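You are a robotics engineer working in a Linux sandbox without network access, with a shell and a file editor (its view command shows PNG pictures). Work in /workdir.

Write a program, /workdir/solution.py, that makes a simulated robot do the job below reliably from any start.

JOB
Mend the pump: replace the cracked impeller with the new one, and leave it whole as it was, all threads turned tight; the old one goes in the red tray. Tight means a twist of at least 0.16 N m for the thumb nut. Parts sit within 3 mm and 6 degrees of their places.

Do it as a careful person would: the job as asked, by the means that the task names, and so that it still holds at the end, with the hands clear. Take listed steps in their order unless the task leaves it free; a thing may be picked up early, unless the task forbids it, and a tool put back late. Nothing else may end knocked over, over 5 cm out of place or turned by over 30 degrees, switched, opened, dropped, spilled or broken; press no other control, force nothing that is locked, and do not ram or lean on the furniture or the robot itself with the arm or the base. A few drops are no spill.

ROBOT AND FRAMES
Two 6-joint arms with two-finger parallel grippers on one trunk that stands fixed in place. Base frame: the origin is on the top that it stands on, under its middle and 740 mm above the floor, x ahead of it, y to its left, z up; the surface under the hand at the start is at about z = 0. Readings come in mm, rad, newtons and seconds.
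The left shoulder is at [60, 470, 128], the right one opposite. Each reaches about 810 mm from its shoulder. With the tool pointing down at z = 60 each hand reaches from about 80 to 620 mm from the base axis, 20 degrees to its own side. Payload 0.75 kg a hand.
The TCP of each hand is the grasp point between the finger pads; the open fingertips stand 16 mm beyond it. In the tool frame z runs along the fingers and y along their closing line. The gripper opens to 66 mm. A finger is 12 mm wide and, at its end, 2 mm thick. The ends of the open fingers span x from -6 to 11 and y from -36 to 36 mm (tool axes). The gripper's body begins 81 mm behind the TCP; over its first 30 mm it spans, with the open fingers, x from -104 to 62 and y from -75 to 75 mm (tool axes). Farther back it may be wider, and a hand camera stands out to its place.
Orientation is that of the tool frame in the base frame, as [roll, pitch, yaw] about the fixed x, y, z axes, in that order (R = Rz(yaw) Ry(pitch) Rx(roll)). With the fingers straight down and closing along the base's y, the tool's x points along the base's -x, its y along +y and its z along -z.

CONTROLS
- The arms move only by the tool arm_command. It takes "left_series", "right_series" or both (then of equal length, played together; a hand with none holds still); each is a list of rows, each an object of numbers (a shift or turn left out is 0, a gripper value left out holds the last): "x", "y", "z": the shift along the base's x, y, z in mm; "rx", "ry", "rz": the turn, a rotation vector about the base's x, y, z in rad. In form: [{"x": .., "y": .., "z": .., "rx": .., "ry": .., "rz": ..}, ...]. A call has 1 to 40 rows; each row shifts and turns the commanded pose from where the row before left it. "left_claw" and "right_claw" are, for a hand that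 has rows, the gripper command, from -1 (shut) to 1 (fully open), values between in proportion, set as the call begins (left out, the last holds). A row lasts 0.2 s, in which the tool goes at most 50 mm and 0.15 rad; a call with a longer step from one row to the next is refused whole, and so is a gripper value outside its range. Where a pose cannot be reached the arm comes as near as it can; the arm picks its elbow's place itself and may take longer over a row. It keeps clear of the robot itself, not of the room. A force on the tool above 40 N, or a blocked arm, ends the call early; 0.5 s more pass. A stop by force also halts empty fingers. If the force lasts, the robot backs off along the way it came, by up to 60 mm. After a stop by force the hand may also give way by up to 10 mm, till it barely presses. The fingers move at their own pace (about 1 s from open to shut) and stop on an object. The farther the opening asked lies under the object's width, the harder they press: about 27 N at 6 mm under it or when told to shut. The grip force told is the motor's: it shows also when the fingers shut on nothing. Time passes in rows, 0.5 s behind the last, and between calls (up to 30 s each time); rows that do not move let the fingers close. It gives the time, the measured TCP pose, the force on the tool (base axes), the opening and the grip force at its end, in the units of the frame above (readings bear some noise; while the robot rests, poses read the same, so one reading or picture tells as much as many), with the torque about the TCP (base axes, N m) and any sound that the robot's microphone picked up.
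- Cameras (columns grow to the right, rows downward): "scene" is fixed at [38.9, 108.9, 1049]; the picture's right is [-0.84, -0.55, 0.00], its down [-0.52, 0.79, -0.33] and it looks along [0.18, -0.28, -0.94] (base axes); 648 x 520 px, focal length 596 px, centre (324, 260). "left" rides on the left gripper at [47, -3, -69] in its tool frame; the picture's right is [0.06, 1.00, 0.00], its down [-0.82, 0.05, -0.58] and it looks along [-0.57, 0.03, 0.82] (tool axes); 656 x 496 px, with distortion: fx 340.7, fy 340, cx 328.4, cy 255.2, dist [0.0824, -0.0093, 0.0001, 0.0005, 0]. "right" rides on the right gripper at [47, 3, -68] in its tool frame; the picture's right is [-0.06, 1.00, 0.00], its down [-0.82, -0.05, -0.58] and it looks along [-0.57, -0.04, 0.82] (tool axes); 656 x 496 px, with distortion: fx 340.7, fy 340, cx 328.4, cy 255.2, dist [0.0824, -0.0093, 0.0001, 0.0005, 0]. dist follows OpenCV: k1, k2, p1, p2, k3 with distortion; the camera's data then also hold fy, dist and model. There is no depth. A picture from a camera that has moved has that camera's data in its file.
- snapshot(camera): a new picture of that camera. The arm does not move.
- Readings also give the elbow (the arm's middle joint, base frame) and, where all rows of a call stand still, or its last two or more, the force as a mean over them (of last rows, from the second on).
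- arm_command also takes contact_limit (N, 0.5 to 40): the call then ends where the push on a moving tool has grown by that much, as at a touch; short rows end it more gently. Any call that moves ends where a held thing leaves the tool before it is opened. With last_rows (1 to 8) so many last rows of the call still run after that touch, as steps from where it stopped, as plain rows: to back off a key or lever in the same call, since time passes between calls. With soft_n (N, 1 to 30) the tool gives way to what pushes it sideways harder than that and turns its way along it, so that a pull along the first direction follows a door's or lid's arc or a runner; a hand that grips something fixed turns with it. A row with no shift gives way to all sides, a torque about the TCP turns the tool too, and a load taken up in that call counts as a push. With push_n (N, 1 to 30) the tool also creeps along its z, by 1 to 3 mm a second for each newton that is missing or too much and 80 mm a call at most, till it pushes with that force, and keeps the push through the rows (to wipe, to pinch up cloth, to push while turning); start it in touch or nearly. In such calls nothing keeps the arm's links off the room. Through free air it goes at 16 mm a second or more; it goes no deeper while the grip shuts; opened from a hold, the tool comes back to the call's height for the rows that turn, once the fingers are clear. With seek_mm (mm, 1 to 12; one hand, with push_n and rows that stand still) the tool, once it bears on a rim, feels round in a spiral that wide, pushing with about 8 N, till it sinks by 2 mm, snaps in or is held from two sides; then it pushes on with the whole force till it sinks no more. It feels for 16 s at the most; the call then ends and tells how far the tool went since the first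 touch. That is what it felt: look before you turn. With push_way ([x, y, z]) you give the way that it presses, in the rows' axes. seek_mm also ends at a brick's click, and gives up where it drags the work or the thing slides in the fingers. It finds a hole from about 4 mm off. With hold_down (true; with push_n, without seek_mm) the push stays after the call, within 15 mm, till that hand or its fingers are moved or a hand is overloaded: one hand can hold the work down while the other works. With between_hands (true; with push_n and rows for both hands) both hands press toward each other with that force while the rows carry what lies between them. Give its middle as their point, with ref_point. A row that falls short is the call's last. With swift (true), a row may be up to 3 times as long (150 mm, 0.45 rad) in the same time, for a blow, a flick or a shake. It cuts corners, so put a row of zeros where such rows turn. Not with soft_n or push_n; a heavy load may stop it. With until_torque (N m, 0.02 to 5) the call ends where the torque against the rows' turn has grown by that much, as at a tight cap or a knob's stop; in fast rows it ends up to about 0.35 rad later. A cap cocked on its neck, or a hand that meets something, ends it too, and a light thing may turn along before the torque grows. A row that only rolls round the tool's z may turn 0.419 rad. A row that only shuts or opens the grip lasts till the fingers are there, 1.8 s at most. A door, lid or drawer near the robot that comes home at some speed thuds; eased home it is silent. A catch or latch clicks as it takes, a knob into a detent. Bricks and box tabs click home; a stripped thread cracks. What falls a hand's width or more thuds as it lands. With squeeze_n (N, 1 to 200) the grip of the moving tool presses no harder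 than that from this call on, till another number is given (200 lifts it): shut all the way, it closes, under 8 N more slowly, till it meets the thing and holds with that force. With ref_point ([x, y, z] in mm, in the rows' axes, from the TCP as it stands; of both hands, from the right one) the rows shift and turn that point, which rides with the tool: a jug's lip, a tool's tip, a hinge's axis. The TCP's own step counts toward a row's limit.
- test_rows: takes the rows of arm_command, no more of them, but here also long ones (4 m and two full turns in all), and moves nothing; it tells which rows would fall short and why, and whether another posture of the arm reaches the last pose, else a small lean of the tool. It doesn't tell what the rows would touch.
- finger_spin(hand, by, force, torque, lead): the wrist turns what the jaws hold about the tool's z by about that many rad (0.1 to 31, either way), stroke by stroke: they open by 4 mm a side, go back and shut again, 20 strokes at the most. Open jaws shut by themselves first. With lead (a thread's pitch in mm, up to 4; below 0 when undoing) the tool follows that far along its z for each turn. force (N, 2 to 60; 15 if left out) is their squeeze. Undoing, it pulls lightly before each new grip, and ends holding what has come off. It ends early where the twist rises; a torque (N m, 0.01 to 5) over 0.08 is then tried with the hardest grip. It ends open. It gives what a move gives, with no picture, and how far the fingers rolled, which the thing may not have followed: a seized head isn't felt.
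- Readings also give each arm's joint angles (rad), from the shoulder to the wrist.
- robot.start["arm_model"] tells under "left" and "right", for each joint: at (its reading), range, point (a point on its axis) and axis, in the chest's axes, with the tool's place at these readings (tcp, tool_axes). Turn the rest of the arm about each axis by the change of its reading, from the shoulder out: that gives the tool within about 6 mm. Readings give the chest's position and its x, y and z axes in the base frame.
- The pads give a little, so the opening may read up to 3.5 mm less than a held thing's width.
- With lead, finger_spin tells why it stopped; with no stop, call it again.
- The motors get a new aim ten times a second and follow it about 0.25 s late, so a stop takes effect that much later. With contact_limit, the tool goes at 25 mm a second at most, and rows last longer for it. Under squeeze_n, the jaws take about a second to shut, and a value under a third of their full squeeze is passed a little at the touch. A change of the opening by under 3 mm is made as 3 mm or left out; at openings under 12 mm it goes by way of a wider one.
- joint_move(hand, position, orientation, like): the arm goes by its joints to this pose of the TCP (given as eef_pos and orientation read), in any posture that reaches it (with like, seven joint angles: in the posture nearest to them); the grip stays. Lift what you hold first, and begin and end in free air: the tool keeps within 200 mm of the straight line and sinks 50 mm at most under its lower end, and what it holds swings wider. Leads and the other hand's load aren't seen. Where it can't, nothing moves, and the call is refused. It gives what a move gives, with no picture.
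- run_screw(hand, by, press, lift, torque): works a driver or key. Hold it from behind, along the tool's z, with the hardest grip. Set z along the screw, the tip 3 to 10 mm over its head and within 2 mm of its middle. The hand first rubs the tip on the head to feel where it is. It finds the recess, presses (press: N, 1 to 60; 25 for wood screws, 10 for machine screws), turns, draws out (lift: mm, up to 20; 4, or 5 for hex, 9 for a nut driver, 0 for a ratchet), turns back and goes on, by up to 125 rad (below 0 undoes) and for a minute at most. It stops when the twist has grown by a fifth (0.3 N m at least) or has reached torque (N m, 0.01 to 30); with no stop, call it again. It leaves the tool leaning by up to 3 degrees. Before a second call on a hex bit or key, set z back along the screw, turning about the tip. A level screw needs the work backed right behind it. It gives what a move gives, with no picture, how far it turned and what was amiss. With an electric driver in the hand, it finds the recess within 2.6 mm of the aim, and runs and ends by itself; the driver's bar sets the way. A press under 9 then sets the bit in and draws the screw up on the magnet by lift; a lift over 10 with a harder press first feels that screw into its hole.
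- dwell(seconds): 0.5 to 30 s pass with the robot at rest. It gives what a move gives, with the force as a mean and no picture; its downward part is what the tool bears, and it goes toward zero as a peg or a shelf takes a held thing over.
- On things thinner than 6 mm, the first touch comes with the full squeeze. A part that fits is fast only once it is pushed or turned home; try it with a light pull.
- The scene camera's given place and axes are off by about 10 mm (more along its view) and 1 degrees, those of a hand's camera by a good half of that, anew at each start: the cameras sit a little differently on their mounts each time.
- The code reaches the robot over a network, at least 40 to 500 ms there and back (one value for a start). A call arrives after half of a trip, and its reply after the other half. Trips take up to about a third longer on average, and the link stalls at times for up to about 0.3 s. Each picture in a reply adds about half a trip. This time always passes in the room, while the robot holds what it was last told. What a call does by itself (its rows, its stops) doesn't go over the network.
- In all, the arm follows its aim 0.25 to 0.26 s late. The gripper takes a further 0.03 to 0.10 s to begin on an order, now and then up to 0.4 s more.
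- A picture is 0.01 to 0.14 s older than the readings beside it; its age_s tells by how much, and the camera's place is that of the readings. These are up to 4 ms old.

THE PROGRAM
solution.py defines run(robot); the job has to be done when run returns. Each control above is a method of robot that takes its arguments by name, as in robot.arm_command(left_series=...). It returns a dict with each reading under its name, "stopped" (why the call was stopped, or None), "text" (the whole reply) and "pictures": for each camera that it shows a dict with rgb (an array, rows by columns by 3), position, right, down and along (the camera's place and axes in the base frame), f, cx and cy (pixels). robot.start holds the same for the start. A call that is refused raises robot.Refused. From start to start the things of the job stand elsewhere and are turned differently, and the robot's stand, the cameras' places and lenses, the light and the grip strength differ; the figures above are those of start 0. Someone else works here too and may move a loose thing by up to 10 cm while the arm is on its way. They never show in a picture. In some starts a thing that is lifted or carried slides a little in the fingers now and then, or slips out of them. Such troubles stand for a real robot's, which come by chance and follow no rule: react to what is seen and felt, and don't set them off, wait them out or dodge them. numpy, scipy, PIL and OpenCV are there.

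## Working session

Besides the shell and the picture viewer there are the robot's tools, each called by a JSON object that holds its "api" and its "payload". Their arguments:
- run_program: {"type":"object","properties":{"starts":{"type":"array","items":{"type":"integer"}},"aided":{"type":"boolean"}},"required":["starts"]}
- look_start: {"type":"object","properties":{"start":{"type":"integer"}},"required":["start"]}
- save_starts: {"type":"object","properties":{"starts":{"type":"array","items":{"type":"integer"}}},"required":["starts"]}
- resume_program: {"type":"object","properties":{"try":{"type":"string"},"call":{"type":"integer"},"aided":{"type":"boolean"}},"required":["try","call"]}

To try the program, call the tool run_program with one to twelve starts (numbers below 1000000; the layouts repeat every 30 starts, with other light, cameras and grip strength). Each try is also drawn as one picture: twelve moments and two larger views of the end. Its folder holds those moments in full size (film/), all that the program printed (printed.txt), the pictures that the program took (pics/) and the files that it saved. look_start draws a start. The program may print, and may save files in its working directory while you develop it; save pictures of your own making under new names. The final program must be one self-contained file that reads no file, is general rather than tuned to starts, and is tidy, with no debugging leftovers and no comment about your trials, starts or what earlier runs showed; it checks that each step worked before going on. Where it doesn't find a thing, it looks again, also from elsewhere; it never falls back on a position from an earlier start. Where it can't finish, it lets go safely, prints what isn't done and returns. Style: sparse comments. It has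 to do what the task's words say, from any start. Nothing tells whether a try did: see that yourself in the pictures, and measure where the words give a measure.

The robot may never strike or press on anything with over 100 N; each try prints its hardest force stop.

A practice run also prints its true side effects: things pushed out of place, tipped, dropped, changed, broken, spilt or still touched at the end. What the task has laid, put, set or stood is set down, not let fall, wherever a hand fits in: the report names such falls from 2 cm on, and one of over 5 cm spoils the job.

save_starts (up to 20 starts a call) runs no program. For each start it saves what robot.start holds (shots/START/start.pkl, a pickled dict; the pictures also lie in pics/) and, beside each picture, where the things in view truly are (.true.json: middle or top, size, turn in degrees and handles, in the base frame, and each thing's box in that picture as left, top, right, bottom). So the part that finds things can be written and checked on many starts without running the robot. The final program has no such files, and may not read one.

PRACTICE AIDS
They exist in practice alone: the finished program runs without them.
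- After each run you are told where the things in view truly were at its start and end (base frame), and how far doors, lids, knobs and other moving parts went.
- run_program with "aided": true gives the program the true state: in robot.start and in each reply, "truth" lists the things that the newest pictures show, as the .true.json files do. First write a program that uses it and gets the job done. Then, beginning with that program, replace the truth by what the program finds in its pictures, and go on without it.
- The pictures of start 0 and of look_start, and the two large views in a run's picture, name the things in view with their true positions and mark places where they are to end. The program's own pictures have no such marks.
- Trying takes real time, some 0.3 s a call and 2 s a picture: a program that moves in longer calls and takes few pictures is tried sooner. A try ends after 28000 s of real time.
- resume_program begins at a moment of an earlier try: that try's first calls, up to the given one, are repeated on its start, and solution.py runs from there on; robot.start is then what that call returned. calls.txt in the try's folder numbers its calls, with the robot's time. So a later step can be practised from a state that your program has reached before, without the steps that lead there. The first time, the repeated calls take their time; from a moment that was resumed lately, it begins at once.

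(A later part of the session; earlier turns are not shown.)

View /workdir/dev/a.png

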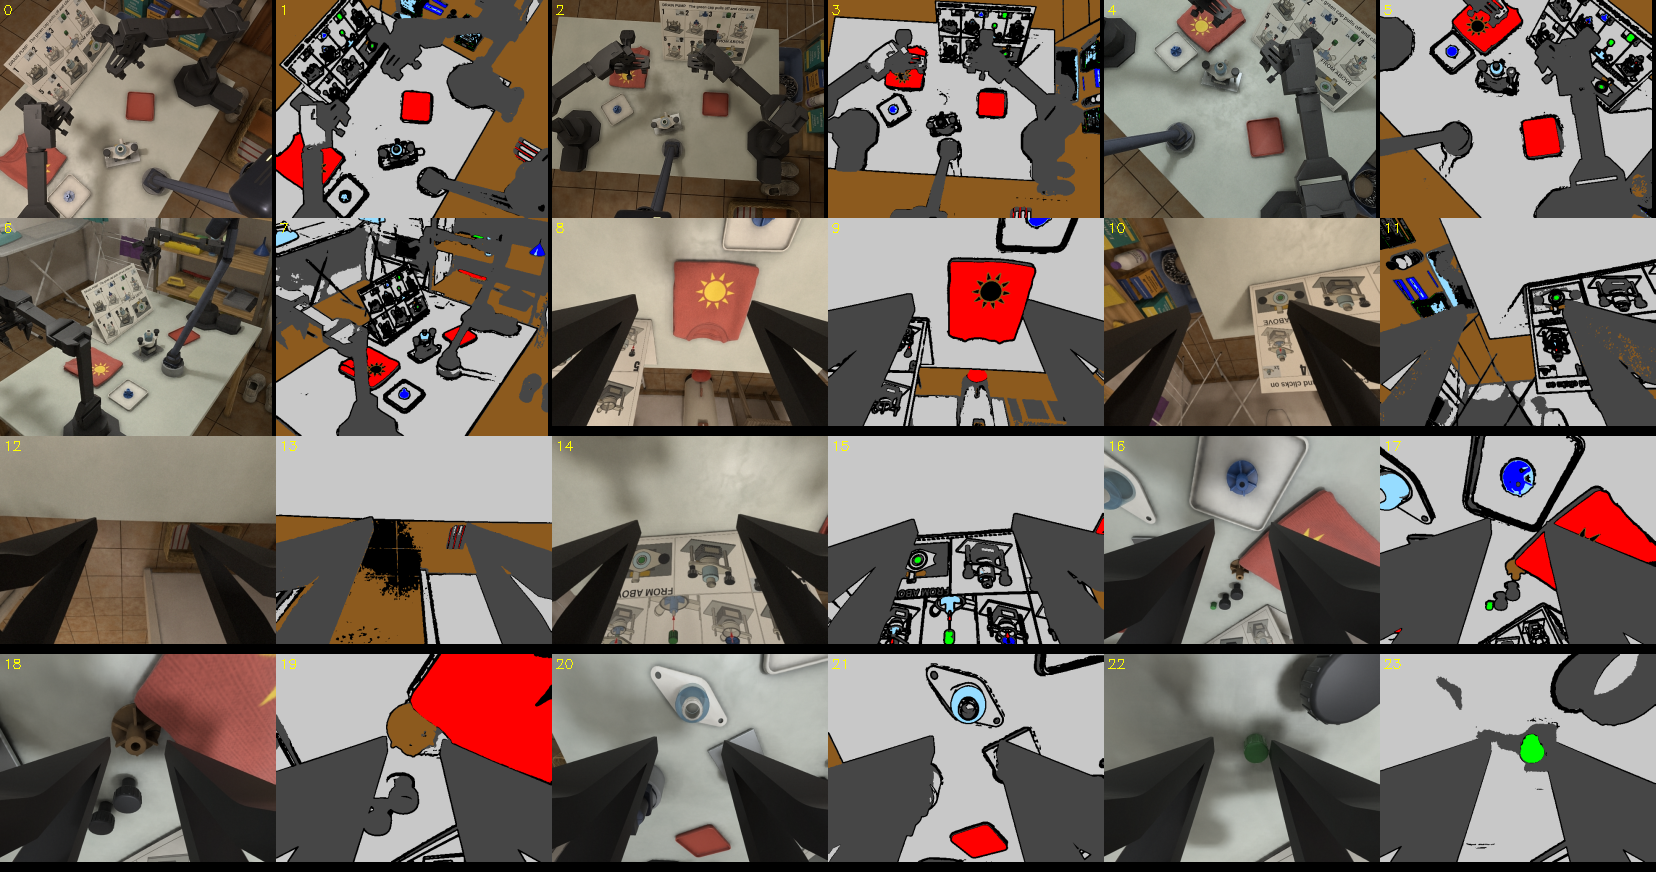

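```bash
cd /workdir && ls -la . dev dev/src && cat dev/build.py && cat dev/src/a_geometry.py
```

```text
.:
total 32
drwxr-xr-x  7 agent agent 4096 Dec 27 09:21 .
drwxr-xr-x 22 root  root  4096 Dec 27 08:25 ..
drwxr-xr-x  4 agent agent 4096 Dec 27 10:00 dev
drwxr-xr-x  2 agent agent 4096 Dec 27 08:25 pics
drwxr-xr-x 15 agent agent 4096 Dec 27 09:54 runs
drwxr-xr-x 42 agent agent 4096 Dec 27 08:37 shots
-rw-r--r--  1 agent agent 1278 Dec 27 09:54 solution.py
drwxr-xr-x  3 agent agent 4096 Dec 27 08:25 start0

dev:
total 6704
drwxr-xr-x 4 agent agent    4096 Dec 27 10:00 .
drwxr-xr-x 7 agent agent    4096 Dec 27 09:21 ..
-rw-r--r-- 1 agent agent    3482 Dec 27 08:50 T21.pkl
drwxr-xr-x 2 agent agent    4096 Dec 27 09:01 __pycache__
-rw-r--r-- 1 agent agent 1469963 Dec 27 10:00 a.png
-rw-r--r-- 1 agent agent     539 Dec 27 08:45 an1.py
-rw-r--r-- 1 agent agent    1235 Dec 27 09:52 an10.py
-rw-r--r-- 1 agent agent    1717 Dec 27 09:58 an11.py
-rw-r--r-- 1 agent agent    1180 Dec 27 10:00 an12.py
-rw-r--r-- 1 agent agent     457 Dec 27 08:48 an2.py
-rw-r--r-- 1 agent agent     827 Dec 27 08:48 an3.py
-rw-r--r-- 1 agent agent    1125 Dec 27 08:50 an4.py
-rw-r--r-- 1 agent agent    1028 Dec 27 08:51 an5.py
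-rw-r--r-- 1 agent agent     965 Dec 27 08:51 an6.py
-rw-r--r-- 1 agent agent     709 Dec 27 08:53 an7.py
-rw-r--r-- 1 agent agent    1013 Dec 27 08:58 an8.py
-rw-r--r-- 1 agent agent    1384 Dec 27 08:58 an9.py
-rw-r--r-- 1 agent agent    7229 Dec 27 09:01 arm.py
-rw-r--r-- 1 agent agent 2113441 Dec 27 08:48 b.png
-rw-r--r-- 1 agent agent    2461 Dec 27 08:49 ba.py
-rw-r--r-- 1 agent agent     402 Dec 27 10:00 build.py
-rw-r--r-- 1 agent agent    1291 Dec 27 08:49 fing.py
-rw-r--r-- 1 agent agent     998 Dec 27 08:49 fing2.py
-rw-r--r-- 1 agent agent    1380 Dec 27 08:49 fing3.py
-rw-r--r-- 1 agent agent    2825 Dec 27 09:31 head.py
-rw-r--r-- 1 agent agent    1421 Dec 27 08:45 kin.py
-rw-r--r-- 1 agent agent   32404 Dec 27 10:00 main.py
-rw-r--r-- 1 agent agent    1755 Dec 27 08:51 model0.py
-rw-r--r-- 1 agent agent    2540 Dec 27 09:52 model1.py
-rw-r--r-- 1 agent agent     998 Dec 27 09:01 par.pkl
-rw-r--r-- 1 agent agent    1620 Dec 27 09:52 par1.pkl
-rw-r--r-- 1 agent agent     445 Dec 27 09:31 pv.py
-rw-r--r-- 1 agent agent     664 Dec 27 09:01 rec.py
-rw-r--r-- 1 agent agent 3090588 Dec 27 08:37 s1.png
-rw-r--r-- 1 agent agent     821 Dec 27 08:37 sheet.py
drwxr-xr-x 2 agent agent    4096 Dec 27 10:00 src
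-rw-r--r-- 1 agent agent     499 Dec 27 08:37 tab.py
-rw-r--r-- 1 agent agent    9857 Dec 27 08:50 vis.py
-rw-r--r-- 1 agent agent     479 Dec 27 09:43 zoom.py

dev/src:
total 48
drwxr-xr-x 2 agent agent  4096 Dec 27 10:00 .
drwxr-xr-x 4 agent agent  4096 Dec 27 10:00 ..
-rw-r--r-- 1 agent agent  5355 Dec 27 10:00 a_geometry.py
-rw-r--r-- 1 agent agent 14037 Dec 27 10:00 b_vision.py
-rw-r--r-- 1 agent agent 13012 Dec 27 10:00 c_arm.py
import sys,glob
src=''.join(open(f).read() for f in sorted(glob.glob('/workdir/dev/src/*.py')))
open('/workdir/dev/main.py','w').write(src)
mode=sys.argv[1] if len(sys.argv)>1 else 'none'
if mode=='clean': open('/workdir/solution.py','w').write(src)
elif mode=='dev':
    open('/workdir/solution.py','w').write(src+'\nREPLAY=%r\n'%(tuple(sys.argv[2:]) or None,)+open('/workdir/dev/harness.py').read())
"""Replace the pump's cracked impeller.

Poses are 4x4 matrices in mm. Things are located by fitting their outlines to the edges in a
picture; every grasp and fit is aimed by the hand camera and checked afterwards.
"""
import itertools
from functools import cached_property

import cv2
import numpy as np
from scipy.spatial.transform import Rotation


class Trouble(Exception):
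    """A step did not work out."""


class Slip(Trouble):
    """The held part left the fingers."""


# ---------------------------------------------------------------- geometry

UP = np.array([0., 0., 1.])
DOWN = np.diag([-1., 1., -1.])


def turn(vector):
    return Rotation.from_rotvec(vector).as_matrix()


def rz(angle):
    return turn(UP * angle)


def pose(p=(0, 0, 0), R=np.eye(3)):
    T = np.eye(4)
    T[:3, :3], T[:3, 3] = R, p
    return T


def inv(T):
    return pose(-T[:3, :3].T @ T[:3, 3], T[:3, :3].T)


def apply(T, points):
    return np.asarray(points, float) @ T[:3, :3].T + T[:3, 3]


def raised(T, dz):
    return pose(UP * dz) @ T


def gap(A, B):
    return np.r_[A[:3, 3] - B[:3, 3], Rotation.from_matrix(A[:3, :3] @ B[:3, :3].T).as_rotvec()]


def apart(A, B):
    return np.hypot(*(A - B)[:2, 3])


def unit(v):
    return v / np.maximum(np.linalg.norm(v, axis=-1, keepdims=True), 1e-9)


def swing(a, b):
    """The least rotation that takes direction a to direction b."""
    axis = np.cross(a, b)
    return turn(unit(axis) * np.arctan2(np.linalg.norm(axis), np.dot(a, b)))


def tilt(T):
    return np.arccos(np.clip(T[2, 2], -1, 1))


def yaw(T):
    R = swing(T[:3, 2], UP) @ T[:3, :3]
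    return np.arctan2(R[1, 0], R[0, 0])


def wrap(angle):
    return (angle + np.pi) % (2 * np.pi) - np.pi


# ---------------------------------------------------------------- shapes

def ring(r, x=0., n=32):
    a = np.arange(n) * 2 * np.pi / n
    r *= 1 + (n > 12) * (np.pi / n) ** 2 / 3
    return np.c_[x + r * np.cos(a), r * np.sin(a)]


def rect(x0, x1, y0, y1):
    return np.array([[x0, y0], [x1, y0], [x1, y1], [x0, y1]], float)


def lozenge(big, small, d):
    a = np.arccos((big - small) / d)
    end, side = np.linspace(-a, a, 11), np.linspace(a, np.pi - a, 7)
    half = np.r_[np.c_[d + small * np.cos(end), small * np.sin(end)], big * np.c_[np.cos(side), np.sin(side)]]
    return np.r_[half, -half]


class Solid:
    """A convex prism.

    edges: b, t, s for its bottom, top and side edges where they form the silhouette, in capitals
    for creases too. dark: 1 if it is darker than what lies behind it, -1 if brighter.
    """

    def __init__(self, polygon, z0, z1, edges='bts', dark=0, top=None, hides=True):
        n = len(polygon)
        i = np.arange(n)
        j = (i + 1) % n
        V = np.r_[np.c_[polygon, np.full(n, z0)], np.c_[polygon if top is None else top, np.full(n, z1)]]
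        self.corners, self.dark, self.hides = V, dark, hides
        self.normals = np.r_[unit(np.cross(V[j] - V[i], V[i + n] - V[i])), [-UP, UP]]
        self.depths = (self.normals * V[np.r_[i, 0, n]]).sum(1)
        kinds = dict(b=(i, j, i, i * 0 + n), t=(i + n, j + n, i, i * 0 + n + 1), s=(i, i + n, i, (i - 1) % n))
        self.edges = np.concatenate([np.c_[np.transpose(kinds[k.lower()]), np.full(n, k.isupper())] for k in edges])

    def moved(self, T):
        new = object.__new__(Solid)
        normals = self.normals @ T[:3, :3].T
        vars(new).update(vars(self), corners=apply(T, self.corners), normals=normals,
                         depths=self.depths + normals @ T[:3, 3])
        return new


def moved(shape, T):
    return [solid.moved(T) for solid in shape]


def circle(r, z, dark=0, x=0.):
    return Solid(ring(r, x), z - .05, z, 'T', dark, hides=False)


def fingers(opening, length=41.3):
    shape = []
    for side in (-1, 1):
        def section(back):
            y = sorted(side * (opening / 2 + np.array([.1007 * back, 1.62 + .446 * back])))
            return rect(-1.8 - .362 * back, 8.15 + .201 * back, *y)
        shape.append(Solid(section(length), 16 - length, 16, 'ts', 1, top=section(0)))
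    return shape


STUD_X, STUD_TOP, SHAFT_TOP = 52., 91.5, 97.
THREAD = 6.2
PITCH = 1.

PUMP = [Solid(rect(-69.7, 69.7, -39.6, 39.6), 3, 6.8, 'bt'),
        Solid(rect(-31.7, 31.7, -25.9, 25.9), 11, 40.2, 'Ts'),
        Solid(rect(-20.8, 20.8, 25.9, 37.2), 11.7, 41.2),
        Solid(rect(-22, 22, -26.4, -25.9), 15.9, 35.3, hides=False),
        Solid(ring(26.8), 50.9, 71.8, 'bs'),
        Solid(ring(7.9, n=24), 20, 50, 's').moved(pose([8, 0, 63.1], turn([-np.pi / 2, 0, 0]))),
        circle(25.9, 72.2, 1), circle(24.5, 72.2, -1), circle(23.6, 72.1, 1),
        Solid(ring(2.65, n=16), 72, 95.8, 'ts'),
        Solid(rect(-59, 59, -8.5, 8.5), 65.5, 71.3)]
for stud in (-STUD_X, STUD_X):
    PUMP += [Solid(ring(5.1, stud, 6), 4, 65.5, 's'), Solid(ring(2.95, stud, 16), 72, 90.6, 'ts')]
COVER = [Solid(lozenge(28.4, 9.4, STUD_X), 0, 6), Solid(ring(20.9), 6, 36.5, 'Ts'),
         Solid(ring(11.1), 36.5, 52, 's'), Solid(ring(11.6), 52.4, 54.4, 'ts'), circle(8.3, 56.3, 1),
         circle(3.7, 6.05, x=-STUD_X), circle(3.7, 6.05, x=STUD_X)]
NUT = [Solid(ring(7.6), 0, 18.5, 'bs', 1), Solid(ring(13.4), 18.5, 29.7, dark=1)]
CAP = [Solid(ring(7.5), 0, 13.2)]
IMPELLER = [Solid(ring(21), 0, 1.5), Solid(ring(7.15), 12, 30.4, 'Ts'), circle(3.27, 30.6, 1)]
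TRAY = np.array([130., 120.])
TRAY_FLOOR = 4.
```

```bash
cd /workdir && cat dev/src/b_vision.py
```

```text
# ---------------------------------------------------------------- vision

CELL = 4.
GRID = np.stack(np.meshgrid(np.arange(-120, 560, CELL), np.arange(-520, 520, CELL), indexing='ij'), -1)


def hidden(shape, eye, points, margin):
    out = np.zeros(len(points), bool)
    for solid in shape:
        if solid.hides:
            rate = (points - eye) @ solid.normals.T
            t = (solid.depths - margin - solid.normals @ eye) / np.where(abs(rate) < 1e-9, 1e-9, rate)
            out |= np.where(rate < 0, t, 0).max(1) < np.where(rate >= 0, t, 1).min(1).clip(max=1)
    return out


class Picture:
    """A camera picture. pose places the camera; screen holds what blocks its view, in camera axes."""

    def __init__(self, data):
        self.rgb = np.ascontiguousarray(data['rgb'][:, :, :3])
        self.size = np.array(self.rgb.shape[1::-1])
        self.focal = np.array([data['f'], data.get('fy', data['f'])])
        self.centre = np.array([data['cx'], data['cy']]) - .5
        self.dist = np.array(data.get('dist', np.zeros(5)), float)
        axes = np.column_stack([data['right'], data['down'], data['along']])
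        self.pose = pose(data['position'], Rotation.from_matrix(axes).as_matrix())
        self.tone = np.log(cv2.GaussianBlur(self.rgb.astype(np.float32), (0, 0), .7) + 40)
        self.screen = []
        self.maps = {}

    def project(self, points):
        z = np.maximum(points[..., 2], 1.)
        x, y = points[..., 0] / z, points[..., 1] / z
        k1, k2, p1, p2, k3 = self.dist
        r = np.minimum(x * x + y * y, 2.5)
        g = 1 + r * (k1 + r * (k2 + r * k3))
        return np.stack([x * g + 2 * p1 * x * y + p2 * (r + 2 * x * x),
                         y * g + p1 * (r + 2 * y * y) + 2 * p2 * x * y], -1) * self.focal + self.centre

    def shows(self, points, uv):
        return (points[..., 2] > 15) & (uv > 3).all(-1) & (uv < self.size - 4).all(-1)

    def rays(self, uv):
        flat = (np.asarray(uv, float).reshape(-1, 1, 2) - self.centre) / self.focal
        flat = cv2.undistortPoints(flat, np.eye(3), self.dist).reshape(-1, 2)
        return np.c_[flat, np.ones(len(flat))]

    def ground(self, uv, z):
        rays, eye = self.rays(uv) @ self.pose[:3, :3].T, self.pose[:3, 3]
        return eye + rays * (z - eye[2]) / np.minimum(rays[:, 2:], -.05)

    @staticmethod
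    def sample(image, uv, how=cv2.INTER_LINEAR):
        return cv2.remap(image, uv.astype(np.float32), None, how, borderMode=cv2.BORDER_REPLICATE)

    @cached_property
    def slopes(self):
        gx, gy = (cv2.Sobel(self.tone, cv2.CV_32F, *d, scale=.125) for d in ((1, 0), (0, 1)))
        best = (gx * gx + gy * gy).argmax(2)[..., None]
        return np.take_along_axis(gx, best, 2)[..., 0], np.take_along_axis(gy, best, 2)[..., 0]

    @cached_property
    def colours(self):
        """Masks by colour, with the pale table as white."""
        log = np.log(cv2.GaussianBlur(self.rgb.astype(np.float32), (0, 0), 1) + 6)
        light = log.mean(2)
        paleness = light - 3 * np.maximum(np.ptp(log, axis=2) - .3, 0)
        r, g, b = np.moveaxis(log - np.median(log[paleness >= np.percentile(paleness, 70)], axis=0), 2, 0)
        light, hue = (r + g + b) / 3, np.hypot(r - g, g - b)
        smooth = cv2.blur(np.hypot(*self.slopes), (3, 3)) < .022
        masks = dict(red=(r - g > .5) & (r - g > 2 * (g - b)) & (light > -1.7),
                     brown=(r - g > .15) & (g - b > .15) & (r - g < 2 * (g - b)) & (light < -.25),
                     blue=(b - r > .55) & (b - g > .2),
                     clear=(b - r > .17) & (g - r > .08) & (b - g > 0) & (light > -1),
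                     green=(g - r > .25) & (g - b > .2),
                     black=(light < -.65) & (hue < .3),
                     table=(hue < .13) & (light > -.85) & smooth)
        return {name: mask.astype(np.uint8) for name, mask in masks.items()}

    def unscreened(self):
        mask = np.ones(self.rgb.shape[:2], np.uint8)
        for solid in self.screen:
            a, b = solid.corners[solid.edges[:, 0]], solid.corners[solid.edges[:, 1]]
            points = np.concatenate([solid.corners, (a + b) / 2])
            cv2.fillConvexPoly(mask, cv2.convexHull(self.project(points).astype(np.int32)), 0)
        return cv2.erode(mask, np.ones((9, 9), np.uint8))

    def plan(self, colour, z=0.):
        """Seen from above: which cells of the grid are in view, and which of them have this colour."""
        points = apply(inv(self.pose), np.dstack([GRID, np.full(GRID.shape[:2], z)]))
        uv = self.project(points)
        seen = self.shows(points, uv) & (self.sample(self.unscreened(), uv, cv2.INTER_NEAREST) > 0)
        seen &= np.hypot(points[..., 0], points[..., 1]) < 1.4 * points[..., 2]
        return seen, seen & (self.sample(self.colours[colour] * np.float32(1), uv) > .6)

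    def blobs(self, colour, z, least, most):
        """Places of the patches of one colour whose area, in mm2 across the line of sight, is in range."""
        mask = cv2.morphologyEx(self.colours[colour] & self.unscreened(), cv2.MORPH_CLOSE, np.ones((3, 3), np.uint8))
        count, _, stats, middles = cv2.connectedComponentsWithStats(mask)
        if count < 2:
            return []
        places = self.ground(middles[1:], z)
        local = apply(inv(self.pose), places)
        areas = stats[1:, cv2.CC_STAT_AREA] * local[:, 2] ** 3 / np.linalg.norm(local, axis=1) / self.focal.prod()
        return list(places[(areas > least) & (areas < most) & (stats[1:, cv2.CC_STAT_AREA] > 12)])

    def share(self, colour, shape, T):
        """How much of a shape's silhouette has this colour."""
        mask = np.zeros(self.rgb.shape[:2], np.uint8)
        for solid in moved(shape, inv(self.pose) @ T):
            cv2.fillConvexPoly(mask, cv2.convexHull(self.project(solid.corners).astype(np.int32)), 1)
        mask &= self.unscreened()
        return (mask & self.colours[colour]).sum() / max(mask.sum(), 1)

    def outline(self, shape, T, spacing=4.):
        """Visible edge points of a shape at T (camera axes): points, pixels, outward normals, contrast signs."""
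        eye, rows = inv(T)[:3, 3], []
        for solid in shape:
            front = solid.normals @ eye > solid.depths
            a, b = front[solid.edges[:, 2]], front[solid.edges[:, 3]]
            keep = (a != b) | (a & b & (solid.edges[:, 4] > 0))
            edges, rim = solid.edges[keep], (a != b)[keep]
            uv = self.project(apply(T, solid.corners))
            lengths = np.minimum(np.linalg.norm(uv[edges[:, 0]] - uv[edges[:, 1]], axis=1), 800)
            n = np.diff(np.floor(np.r_[0, np.cumsum(lengths)] / spacing + .5)).astype(int)
            e = np.repeat(np.arange(len(edges)), n)
            t = (np.arange(len(e)) - np.repeat(np.cumsum(n) - n, n) + .5) / n[e]
            A, B = solid.corners[edges[e, 0]], solid.corners[edges[e, 1]]
            rows.append(np.c_[A + (B - A) * t[:, None], B - A,
                              solid.normals[edges[e, 2]] + solid.normals[edges[e, 3]], rim[e] * solid.dark])
        rows = np.concatenate(rows)
        local = apply(T, rows[:, :3])
        rows = rows[self.shows(local, self.project(local)) & ~hidden(self.screen, np.zeros(3), local, -.5)]
        rows = rows[~hidden(shape, eye, rows[:, :3], .25)]
        uv = self.project(apply(T, rows[:, :3]))
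        along = unit(self.project(apply(T, rows[:, :3] + .2 * unit(rows[:, 3:6]))) - uv)
        normals = along[:, ::-1] * [1, -1]
        outward = self.project(apply(T, rows[:, :3] + .2 * rows[:, 6:9])) - uv
        return rows[:, :3], uv, normals * np.where((outward * normals).sum(1) < 0, -1, 1)[:, None], rows[:, 9]

    def edges_across(self, uv, normals, dark, reach):
        """Offsets and weights of the strongest few edges along each normal."""
        d = np.arange(-reach - 1, reach + 1.01, .5)
        line, along = uv[:, None] + d[:, None] * normals[:, None], (normals[:, ::-1] * [-1, 1])[:, None]
        profile = sum(self.sample(self.tone, line + k * along) for k in (-1.3, 0, 1.3)) / 3
        change = profile[:, 2:] - profile[:, :-2]
        light = change.mean(2)
        strength = np.hypot(light, 1.5 * np.linalg.norm(change - light[..., None], axis=2))
        strength[dark[:, None] * light < 0] = 0
        a, b, c = strength[:, :-2], strength[:, 1:-1], strength[:, 2:]
        peaks = np.where((b > a) & (b >= c) & (b > .012), b, 0)
        offsets = np.where(peaks > 0, d[2:-2] + .25 * (a - c) / np.minimum(a - 2 * b + c, -1e-9), 0)
        best = np.argsort(-peaks, 1)[:, :4]
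        peaks = np.take_along_axis(peaks, best, 1)
        weights = peaks ** 2 / (peaks ** 2 + .04 ** 2) * np.sqrt(peaks / np.maximum(peaks[:, :1], 1e-9))
        return np.take_along_axis(offsets, best, 1), weights

    def fit(self, shape, T, spread, pivot, reaches=(10, 6, 4, 3)):
        """Refine T to the edges; spread is how far it may shift and turn in the axes of pivot.

        Returns the share of the outline that found an edge, and the pose.
        """
        start, back, x = inv(self.pose) @ T @ pivot, inv(pivot), np.zeros(6)
        stiffness, probes = 1 / np.array(spread, float) ** 2, np.diag([.05, .05, .05, 1e-3, 1e-3, 1e-3])

        def placed(x):
            return start @ pose(x[:3], turn(x[3:])) @ back

        for reach in reaches:
            points, uv, normals, dark = self.outline(shape, placed(x))
            if len(points) < 12:
                return 0., T
            offsets, weights = self.edges_across(uv, normals, dark, reach)
            x0 = x
            J = np.column_stack([((self.project(apply(placed(x0 + h), points)) - uv) * normals).sum(1) / h.sum()
                                 for h in probes])
            for width in np.geomspace(.45 * reach, max(.15 * reach, .6), 8):
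                misses = offsets - (J @ (x - x0))[:, None]
                votes = weights * np.exp(-.5 * (misses / width) ** 2)
                total = votes.sum(1)
                trust, miss = total / (total + .15) / (6 * width ** 2), (votes * misses).sum(1) / (total + 1e-9)
                x = x + np.linalg.solve(J.T @ (J * trust[:, None]) + np.diag(stiffness),
                                        J.T @ (trust * miss) - stiffness * x)
        return float(np.mean(total > .25)), self.pose @ placed(x)

    def edge_maps(self, cell):
        if cell not in self.maps:
            gx, gy = self.slopes
            size = np.hypot(gx, gy) + 1e-6
            strength, (w, h), maps = size ** 2 / (size ** 2 + .025 ** 2), self.size // cell, []
            for a in np.arange(16) * np.pi / 8:
                match = np.maximum((gx * np.cos(a) + gy * np.sin(a)) / size, 0).astype(np.float32)
                edge = cv2.dilate(strength * cv2.pow(match, 8), np.ones((cell + 1, cell + 1), np.uint8))
                edge = cv2.resize(edge[:h * cell, :w * cell], (w, h), interpolation=cv2.INTER_AREA)
                maps.append(cv2.GaussianBlur(edge, (0, 0), .7))
            maps += [np.maximum(maps[k], maps[k + 8]) for k in range(8)]
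            self.maps[cell] = np.array([m - .6 * cv2.blur(m, (9, 9)) for m in maps])
        return self.maps[cell]

    def seek(self, shape, guesses, radius, count, cell=2, level=False):
        """Slide each guess over the picture by up to radius pixels; returns the best few poses.

        level: slide it at its own height rather than across the line of sight.
        """
        n, found = int(radius / cell), []
        maps = np.pad(self.edge_maps(cell), ((0, 0), (n + 1, n + 1), (n + 1, n + 1)))
        for T in guesses:
            points, uv, normals, dark = self.outline(shape, inv(self.pose) @ T, 2.5 * cell)
            if len(points) < 12:
                continue
            way = np.round(np.arctan2(normals[:, 1], normals[:, 0]) * 8 / np.pi).astype(int)
            way = np.where(dark > 0, way % 16, np.where(dark < 0, (way + 8) % 16, 16 + way % 8))
            score = np.zeros((2 * n + 1, 2 * n + 1), np.float32)
            for k, (u, v) in zip(way, ((uv + .5) / cell).astype(int) + 1):
                score += maps[k, v:v + 2 * n + 1, u:u + 2 * n + 1]
            middle = apply(T, points.mean(0))
            local = apply(inv(self.pose), middle)
            for _ in range(2):
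                v, u = np.unravel_index(score.argmax(), score.shape)
                there = self.project(local) + (np.array([u, v]) - n) * cell
                there = self.ground(there, middle[2])[0] if level else apply(self.pose, self.rays(there)[0] * local[2])
                found.append((score[v, u] / (len(way) + 20), pose(there - middle) @ T))
                score[max(v - 3, 0):v + 4, max(u - 3, 0):u + 4] = -1
        return [T for _, T in sorted(found, key=lambda f: -f[0])[:count]]

    def best(self, shape, guesses, spread, pivot, reaches=(10, 6, 4, 3)):
        fits = [self.fit(shape, T, spread, pivot, reaches) for T in guesses]
        return max(fits, key=lambda f: f[0], default=(0., None))

    def tray(self, near=None):
        """The best match for the red tray: how well it fits (2 at best) and its pose."""
        seen, red = self.plan('red', 10.)
        votes, best = np.where(red, 1, -2 * seen).astype(np.float32), (0., None)
        round_it = np.where(red, -2, seen).astype(np.float32)
        cells = np.moveaxis(np.mgrid[-30:31, -30:31], 0, -1) * CELL
        for angle in np.radians(np.arange(0, 180, 10)):
            beyond = (abs(cells @ rz(angle)[:2, :2]) - TRAY / 2).max(2)
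            inside, band = beyond < -3, (beyond > 3) & (beyond < 18)
            score = sum(cv2.filter2D(image, -1, np.float32(mask / mask.sum()), borderType=cv2.BORDER_CONSTANT)
                        for image, mask in ((votes, inside), (round_it, band)))
            score *= cv2.blur(np.float32(red), (20, 20)) > .25
            if near is not None:
                score *= np.linalg.norm(GRID - near[:2, 3], axis=2) < 150
            at = np.unravel_index(score.argmax(), score.shape)
            if score[at] > best[0]:
                best = score[at], pose([*GRID[at], 0], rz(angle))
        return best
```

```bash
cd /workdir && cat dev/src/c_arm.py
```

```text
# ---------------------------------------------------------------- arms

JOINTS = [0, 1, 3, 4, 5, 6]
SHOULDER, ROLL = 1, 5
SAG = np.radians([0, -.55, -.3, 0, -.1, 0])
FRICTION = np.radians([.17, 1.1, .55, .38, .38, .28])
SCATTER = np.radians([.07, .15, .17, .2, .13, .15])
ROLL_LIMIT = 2.8
STRETCH = 575.
PAD = np.array([0., 0., 10.])


def tool_pose(reply, side):
    return pose(reply[side + '_eef_pos'], Rotation.from_euler('xyz', reply[side + '_orientation']).as_matrix())


class Arm:
    """One arm, steered in joint space with its sag, friction and reading errors allowed for."""

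    def __init__(self, robot, side):
        start, model = robot.start, robot.start['arm_model'][side]
        chest = pose(start['chest position'], np.transpose(start['chest axes']))
        self.robot, self.side = robot, side
        self.zero, self.limits = np.array(model['at'])[JOINTS], np.array(model['range'])[JOINTS]
        self.points = apply(chest, np.array(model['point'])[JOINTS])
        self.axes = unit(np.array(model['axis'])[JOINTS] @ chest[:3, :3].T)
        self.home = chest @ pose(model['tcp'], Rotation.from_matrix(np.transpose(model['tool_axes'])).as_matrix())
        self.shoulder = self.points[SHOULDER]
        self.wrist = apply(inv(self.home), self.points[4])
        self.offset, self.shift, self.sights = np.zeros(6), np.zeros(3), []
        self.lag = np.c_[SAG, FRICTION]
        self.doubt = np.array([np.diag([.3 * f, .2 * f]) ** 2 for f in FRICTION])
        self.read(start)
        self.aim = self.q.copy()
        self.camera = inv(tool_pose(start, side)) @ Picture(start['pictures'][side]).pose
        self.part = self.hold = None
        self.resting = False

    def fk(self, q):
        T, axes, points = np.eye(4), np.zeros((6, 3)), np.zeros((6, 3))
        for i, R in enumerate(turn(self.axes * (q - self.zero)[:, None])):
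            axes[i], points[i] = T[:3, :3] @ self.axes[i], apply(T, self.points[i])
            T = T @ pose(self.points[i] - R @ self.points[i], R)
        T = T @ self.home
        return T, np.r_[np.cross(axes, T[:3, 3] - points).T, axes.T]

    def at(self, q=None):
        return pose(self.shift) @ self.fk((self.q if q is None else q) + self.offset)[0]

    def jacobian(self, q, point):
        T, J = self.fk(q + self.offset)
        J[:3] += np.cross(J[3:].T, T[:3, :3] @ point).T
        return J

    def ik(self, T, q):
        weight = np.array([1, 1, 1, 200, 200, 200.])
        for _ in range(40):
            F, J = self.fk(q + self.offset)
            miss, J = gap(T, pose(self.shift) @ F) * weight, J * weight[:, None]
            d = np.linalg.solve(J.T @ J + 4 * np.eye(6), J.T @ miss)
            q = q + d * min(1, .3 / max(abs(d).max(), 1e-9))
            if abs(d).max() < 1e-5:
                break
        if np.linalg.norm(miss) > 1 or (q < self.limits[:, 0] + .04).any() or (q > self.limits[:, 1] - .04).any():
            raise Trouble(f'the {self.side} hand cannot reach {np.round(T[:3, 3])}')
        return q

    def read(self, reply):
        q = np.array(reply[self.side + '_joint angles'])[JOINTS]
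        T, J = self.fk(q)
        weight = np.array([1, 1, 1, 300, 300, 300.])
        J, miss = J * weight[:, None], gap(tool_pose(reply, self.side), T) * weight
        self.q = q + np.linalg.solve(J.T @ J + 1e4 * np.eye(6), J.T @ miss)
        self.opening, self.push = reply[self.side + '_opening'], reply[self.side + '_wrist_force'][2]
        self.twist = reply[self.side + '_torque'][2]
        self.clicked = 'click' in reply['text']

    def heading(self, p):
        return np.arctan2(*(p - self.shoulder)[1::-1])

    def distance(self, p):
        return np.hypot(*(p - self.shoulder)[:2])

    def roll_of(self, T):
        return wrap(yaw(T @ pose(R=DOWN)) - self.heading(T[:3, 3]))

    def facing(self, p, roll=0., lean=0.):
        """The tool at p, pointing down but for an outward lean."""
        return pose(p, rz(self.heading(np.array(p))) @ turn([0, -lean, 0]) @ rz(roll) @ DOWN)

    def lean_for(self, T):
        outward = np.cross(unit((T[:3, 3] - self.shoulder) * [1, 1, 0]), UP)
        for lean in np.arange(0, .9, .02):
            leaning = pose(T[:3, 3], turn(outward * lean) @ T[:3, :3])
            if np.linalg.norm(apply(leaning, self.wrist) - self.shift - self.shoulder) < STRETCH:
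                break
        return lean, leaning

    def within_reach(self, T):
        return self.lean_for(T)[1]

    def send(self, aims, **options):
        rows, last = [], self.aim
        for aim in aims:
            d = gap(self.fk(aim)[0], self.fk(last)[0])
            most = .41 if abs(aim - last)[:ROLL].max() < 1e-9 else .147
            n = int(max(np.linalg.norm(d[:3]) / 49, np.linalg.norm(d[3:]) / most)) + 1
            rows += [dict(zip(('x', 'y', 'z', 'rx', 'ry', 'rz'), (d / n).tolist()))] * n
            last = aim
        for i in range(0, len(rows), 40):
            reply = self.robot.arm_command(**{self.side + '_series': rows[i:i + 40]}, **options)
            if reply['stopped']:
                break
        self.read(reply)
        self.aim, self.resting = last.copy(), False
        if reply['stopped'] or 'out of reach' in reply['text']:
            self.aim = self.q.copy()
            if self.part and 'left the tool' in reply['text']:
                raise Slip(f'the {self.part.name} slipped from the fingers')
            if 'until_torque' not in options:
                raise Trouble(f'the {self.side} arm was stopped')
        return reply

    def follow(self, path, free=True, rest=0, **options):
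        """Go through joint poses, leading each joint by its friction; free moves refine that lead."""
        path = np.r_[[self.q], path]
        steps, sag, friction = np.diff(path, axis=0), *self.lag.T
        way = np.zeros_like(steps)
        for j in range(6):
            side, k = np.clip((self.aim - self.q - sag)[j] / friction[j], -1, 1), 0
            while k < len(steps):
                end = k + 1
                while end < len(steps) and steps[end, j] * steps[k, j] >= 0 and (steps[k, j] or not steps[end, j]):
                    end += 1
                run = steps[k:end, j].sum()
                side = np.sign(run) if abs(run) > .4 * SCATTER[j] else side
                way[k:end, j], k = side, end
        aims = list(path[1:] + sag + way * friction)
        reply = self.send(aims + aims[-1:] * rest, **options)
        for j in np.flatnonzero(free * (abs(way[-1]) == 1) * (abs(self.q - path[0]) > 2 * SCATTER)):
            self.doubt[j, 0, 0] += (.03 * FRICTION[j] * (1 + 8 * abs(self.q - path[0])[:3].sum())) ** 2
            h, miss = np.array([1, way[-1, j]]), path[-1, j] - self.q[j]
            gain = self.doubt[j] @ h / (h @ self.doubt[j] @ h + 2 * SCATTER[j] ** 2)
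            self.lag[j] += gain * np.clip(miss, -3 * SCATTER[j], 3 * SCATTER[j])
            self.doubt[j] -= np.outer(gain, h @ self.doubt[j])
        return reply

    def line(self, T, q, speed):
        start = self.at(q)
        d = gap(T, start)
        n = int(1.25 * max(np.linalg.norm(d[:3]) / (.2 * speed), np.linalg.norm(d[3:]) / .11)) + 2
        path = []
        for t in np.arange(1, n + 1) / n:
            t -= .6 * np.sin(2 * np.pi * t) / (2 * np.pi)
            q = self.ik(pose(start[:3, 3] + t * d[:3], turn(t * d[3:]) @ start[:3, :3]), q)
            path.append(q)
        return path

    def move(self, T, speed=60., **options):
        self.follow(self.line(T, self.q, speed), **options)

    def travel(self, T, height, **options):
        """Go up to that height, roll, cross over and come down to T."""
        here, path = self.at(), [self.q]
        if here[2, 3] < height - 5:
            path += self.line(self.within_reach(raised(here, height - here[2, 3])), self.q, 140.)
        roll = self.roll_of(T) - self.roll_of(self.at(path[-1]))
        if abs(roll) > .5:
            n = int(abs(roll) / .38) + 1
            path += [path[-1] + np.eye(6)[ROLL] * roll * k / n for k in range(1, n + 1)]
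        if T[2, 3] < height - 5:
            path += self.line(self.within_reach(raised(T, height - T[2, 3])), path[-1], 200.)
        self.follow(path[1:] + self.line(T, path[-1], 140.), rest=1, **options)

    def error(self, T, point=PAD):
        return gap(T @ pose(point), self.at() @ pose(point))

    def settle(self, T, point=PAD, side=.8, height=2., lean=.025, spin=.05, tries=8):
        """Correct the pose by small steps, each with the few joints that help most."""
        allowed = np.array([side, side, height, lean, lean, spin])
        for _ in range(tries):
            miss = self.error(T, point) / allowed
            if np.hypot(*miss[:2]) < 1 and abs(miss[2:]).max() < 1:
                return
            J, plans = self.jacobian(self.q, point) / allowed[:, None], []
            for use in list(itertools.product((False, True), repeat=6))[1:]:
                use, d = np.array(use), np.zeros(6)
                d[use] = np.linalg.lstsq(J[:, use], miss, rcond=None)[0]
                plans.append((((miss - J @ d) ** 2).sum() + .6 * ((J * SCATTER)[:, use] ** 2).sum(), d))
            self.step(min(plans, key=lambda plan: plan[0])[1])

    def step(self, d, **options):
        n = int(abs(d).max() / .014) + 1
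        self.follow(self.q + d * np.arange(1, n + 1)[:, None] / n, **options)

    def shoulder_turn(self, q, dz):
        return np.eye(6)[SHOULDER] * dz / self.jacobian(q, PAD)[2, SHOULDER]

    def dip(self, dz, **options):
        """Sink by the shoulder alone, so that no other joint slips."""
        self.step(self.shoulder_turn(self.q, -dz), **options)

    def poised(self, T, dz):
        """The pose from which a dip of dz ends at T."""
        q = self.ik(T, self.q)
        return self.at(q + self.shoulder_turn(q, dz))

    def relax(self):
        self.send([self.q + self.lag[:, 0]])

    def jaws(self, width):
        return {self.side + '_claw': float(np.clip(width / 33 - 1, -1, 1))}

    def open_to(self, width):
        self.send([self.aim] * 4, **self.jaws(width))

    def roll_to(self, angle, pace=.41, wait=0, **options):
        n = int(abs(angle - self.aim[ROLL]) / pace) + 1
        step = np.eye(6)[ROLL] * (angle - self.aim[ROLL]) / n
        return self.send([self.aim] * wait + [self.aim + k * step for k in range(1, n + 1)], **options)

    def rest(self):
        if not self.resting:
            T = self.facing([self.shoulder[0] + 170, .94 * self.shoulder[1], 260])
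            q = self.ik(T, np.radians([10, -34, 115, 0, 100, 0]))
            T = self.fk(q)[0]
            self.read(self.robot.joint_move(hand=self.side, position=T[:3, 3].tolist(), like=np.insert(q, 2, 0).tolist(),
                                            orientation=Rotation.from_matrix(T[:3, :3]).as_euler('xyz').tolist()))
            self.aim, self.resting = q, True

    def picture(self):
        picture = Picture(self.robot.snapshot(camera=self.side)['pictures'][self.side])
        return self.place(picture)

    def place(self, picture):
        picture.pose = self.at() @ self.camera
        picture.screen = moved(fingers(self.opening, 64.), inv(self.camera))
        if self.part:
            picture.screen += moved(self.part.shape, inv(self.camera) @ self.hold)
        return picture

    def calibrate(self, picture):
        """Find how the camera sits on the hand from the outline of the fingers."""
        tool, shape, picture.screen = self.at(), fingers(self.opening), []
        guesses = picture.seek(shape, [pose(picture.pose[:3, 2] * d) @ tool for d in (-12, -6, 0, 6, 12)], 50, 3)
        score, T = picture.best(shape, guesses, (8, 8, 8, .008, .008, .008), pose(), (16, 8, 4, 3))
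        if score > .7:
            self.camera = inv(T) @ picture.pose
        self.place(picture)
        return score

    def learn(self, epoch, T):
        """Estimate the joints' reading errors: the pump, seen at T, stands level and still on the table."""
        if self.sights and abs(self.q - self.sights[-1][1]).max() < .04:
            return
        self.sights = self.sights[-40:] + [(epoch, self.q, inv(self.at()) @ T)]
        for _ in range(3):
            H = np.eye(6) / np.radians(2.5) ** 2
            g, before = -H @ self.offset, None
            for epoch, q, seen in self.sights:
                T, J = self.at(q) @ seen, self.jacobian(q, seen[:3, 3])
                e = np.r_[T[:3, 3], -T[1, 2], T[0, 2], yaw(T)]
                terms = [(J[2:5], e[2:5], np.array([1.2, .006, .006]))]
                if before and before[0] == epoch:
                    change = np.r_[(e - before[2])[:2], wrap(e[5] - before[2][5])]
                    terms.append(((J - before[1])[[0, 1, 5]], change, np.array([1., 1., .006])))
                before = epoch, J, e
                for A, r, sigma in terms:
                    A, r = A / sigma[:, None], r / sigma
                    weight = 1 / (1 + r @ r / 30)
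                    H, g = H + weight * A.T @ A, g - weight * A.T @ r
            self.offset = self.offset + np.linalg.solve(H, g)
```

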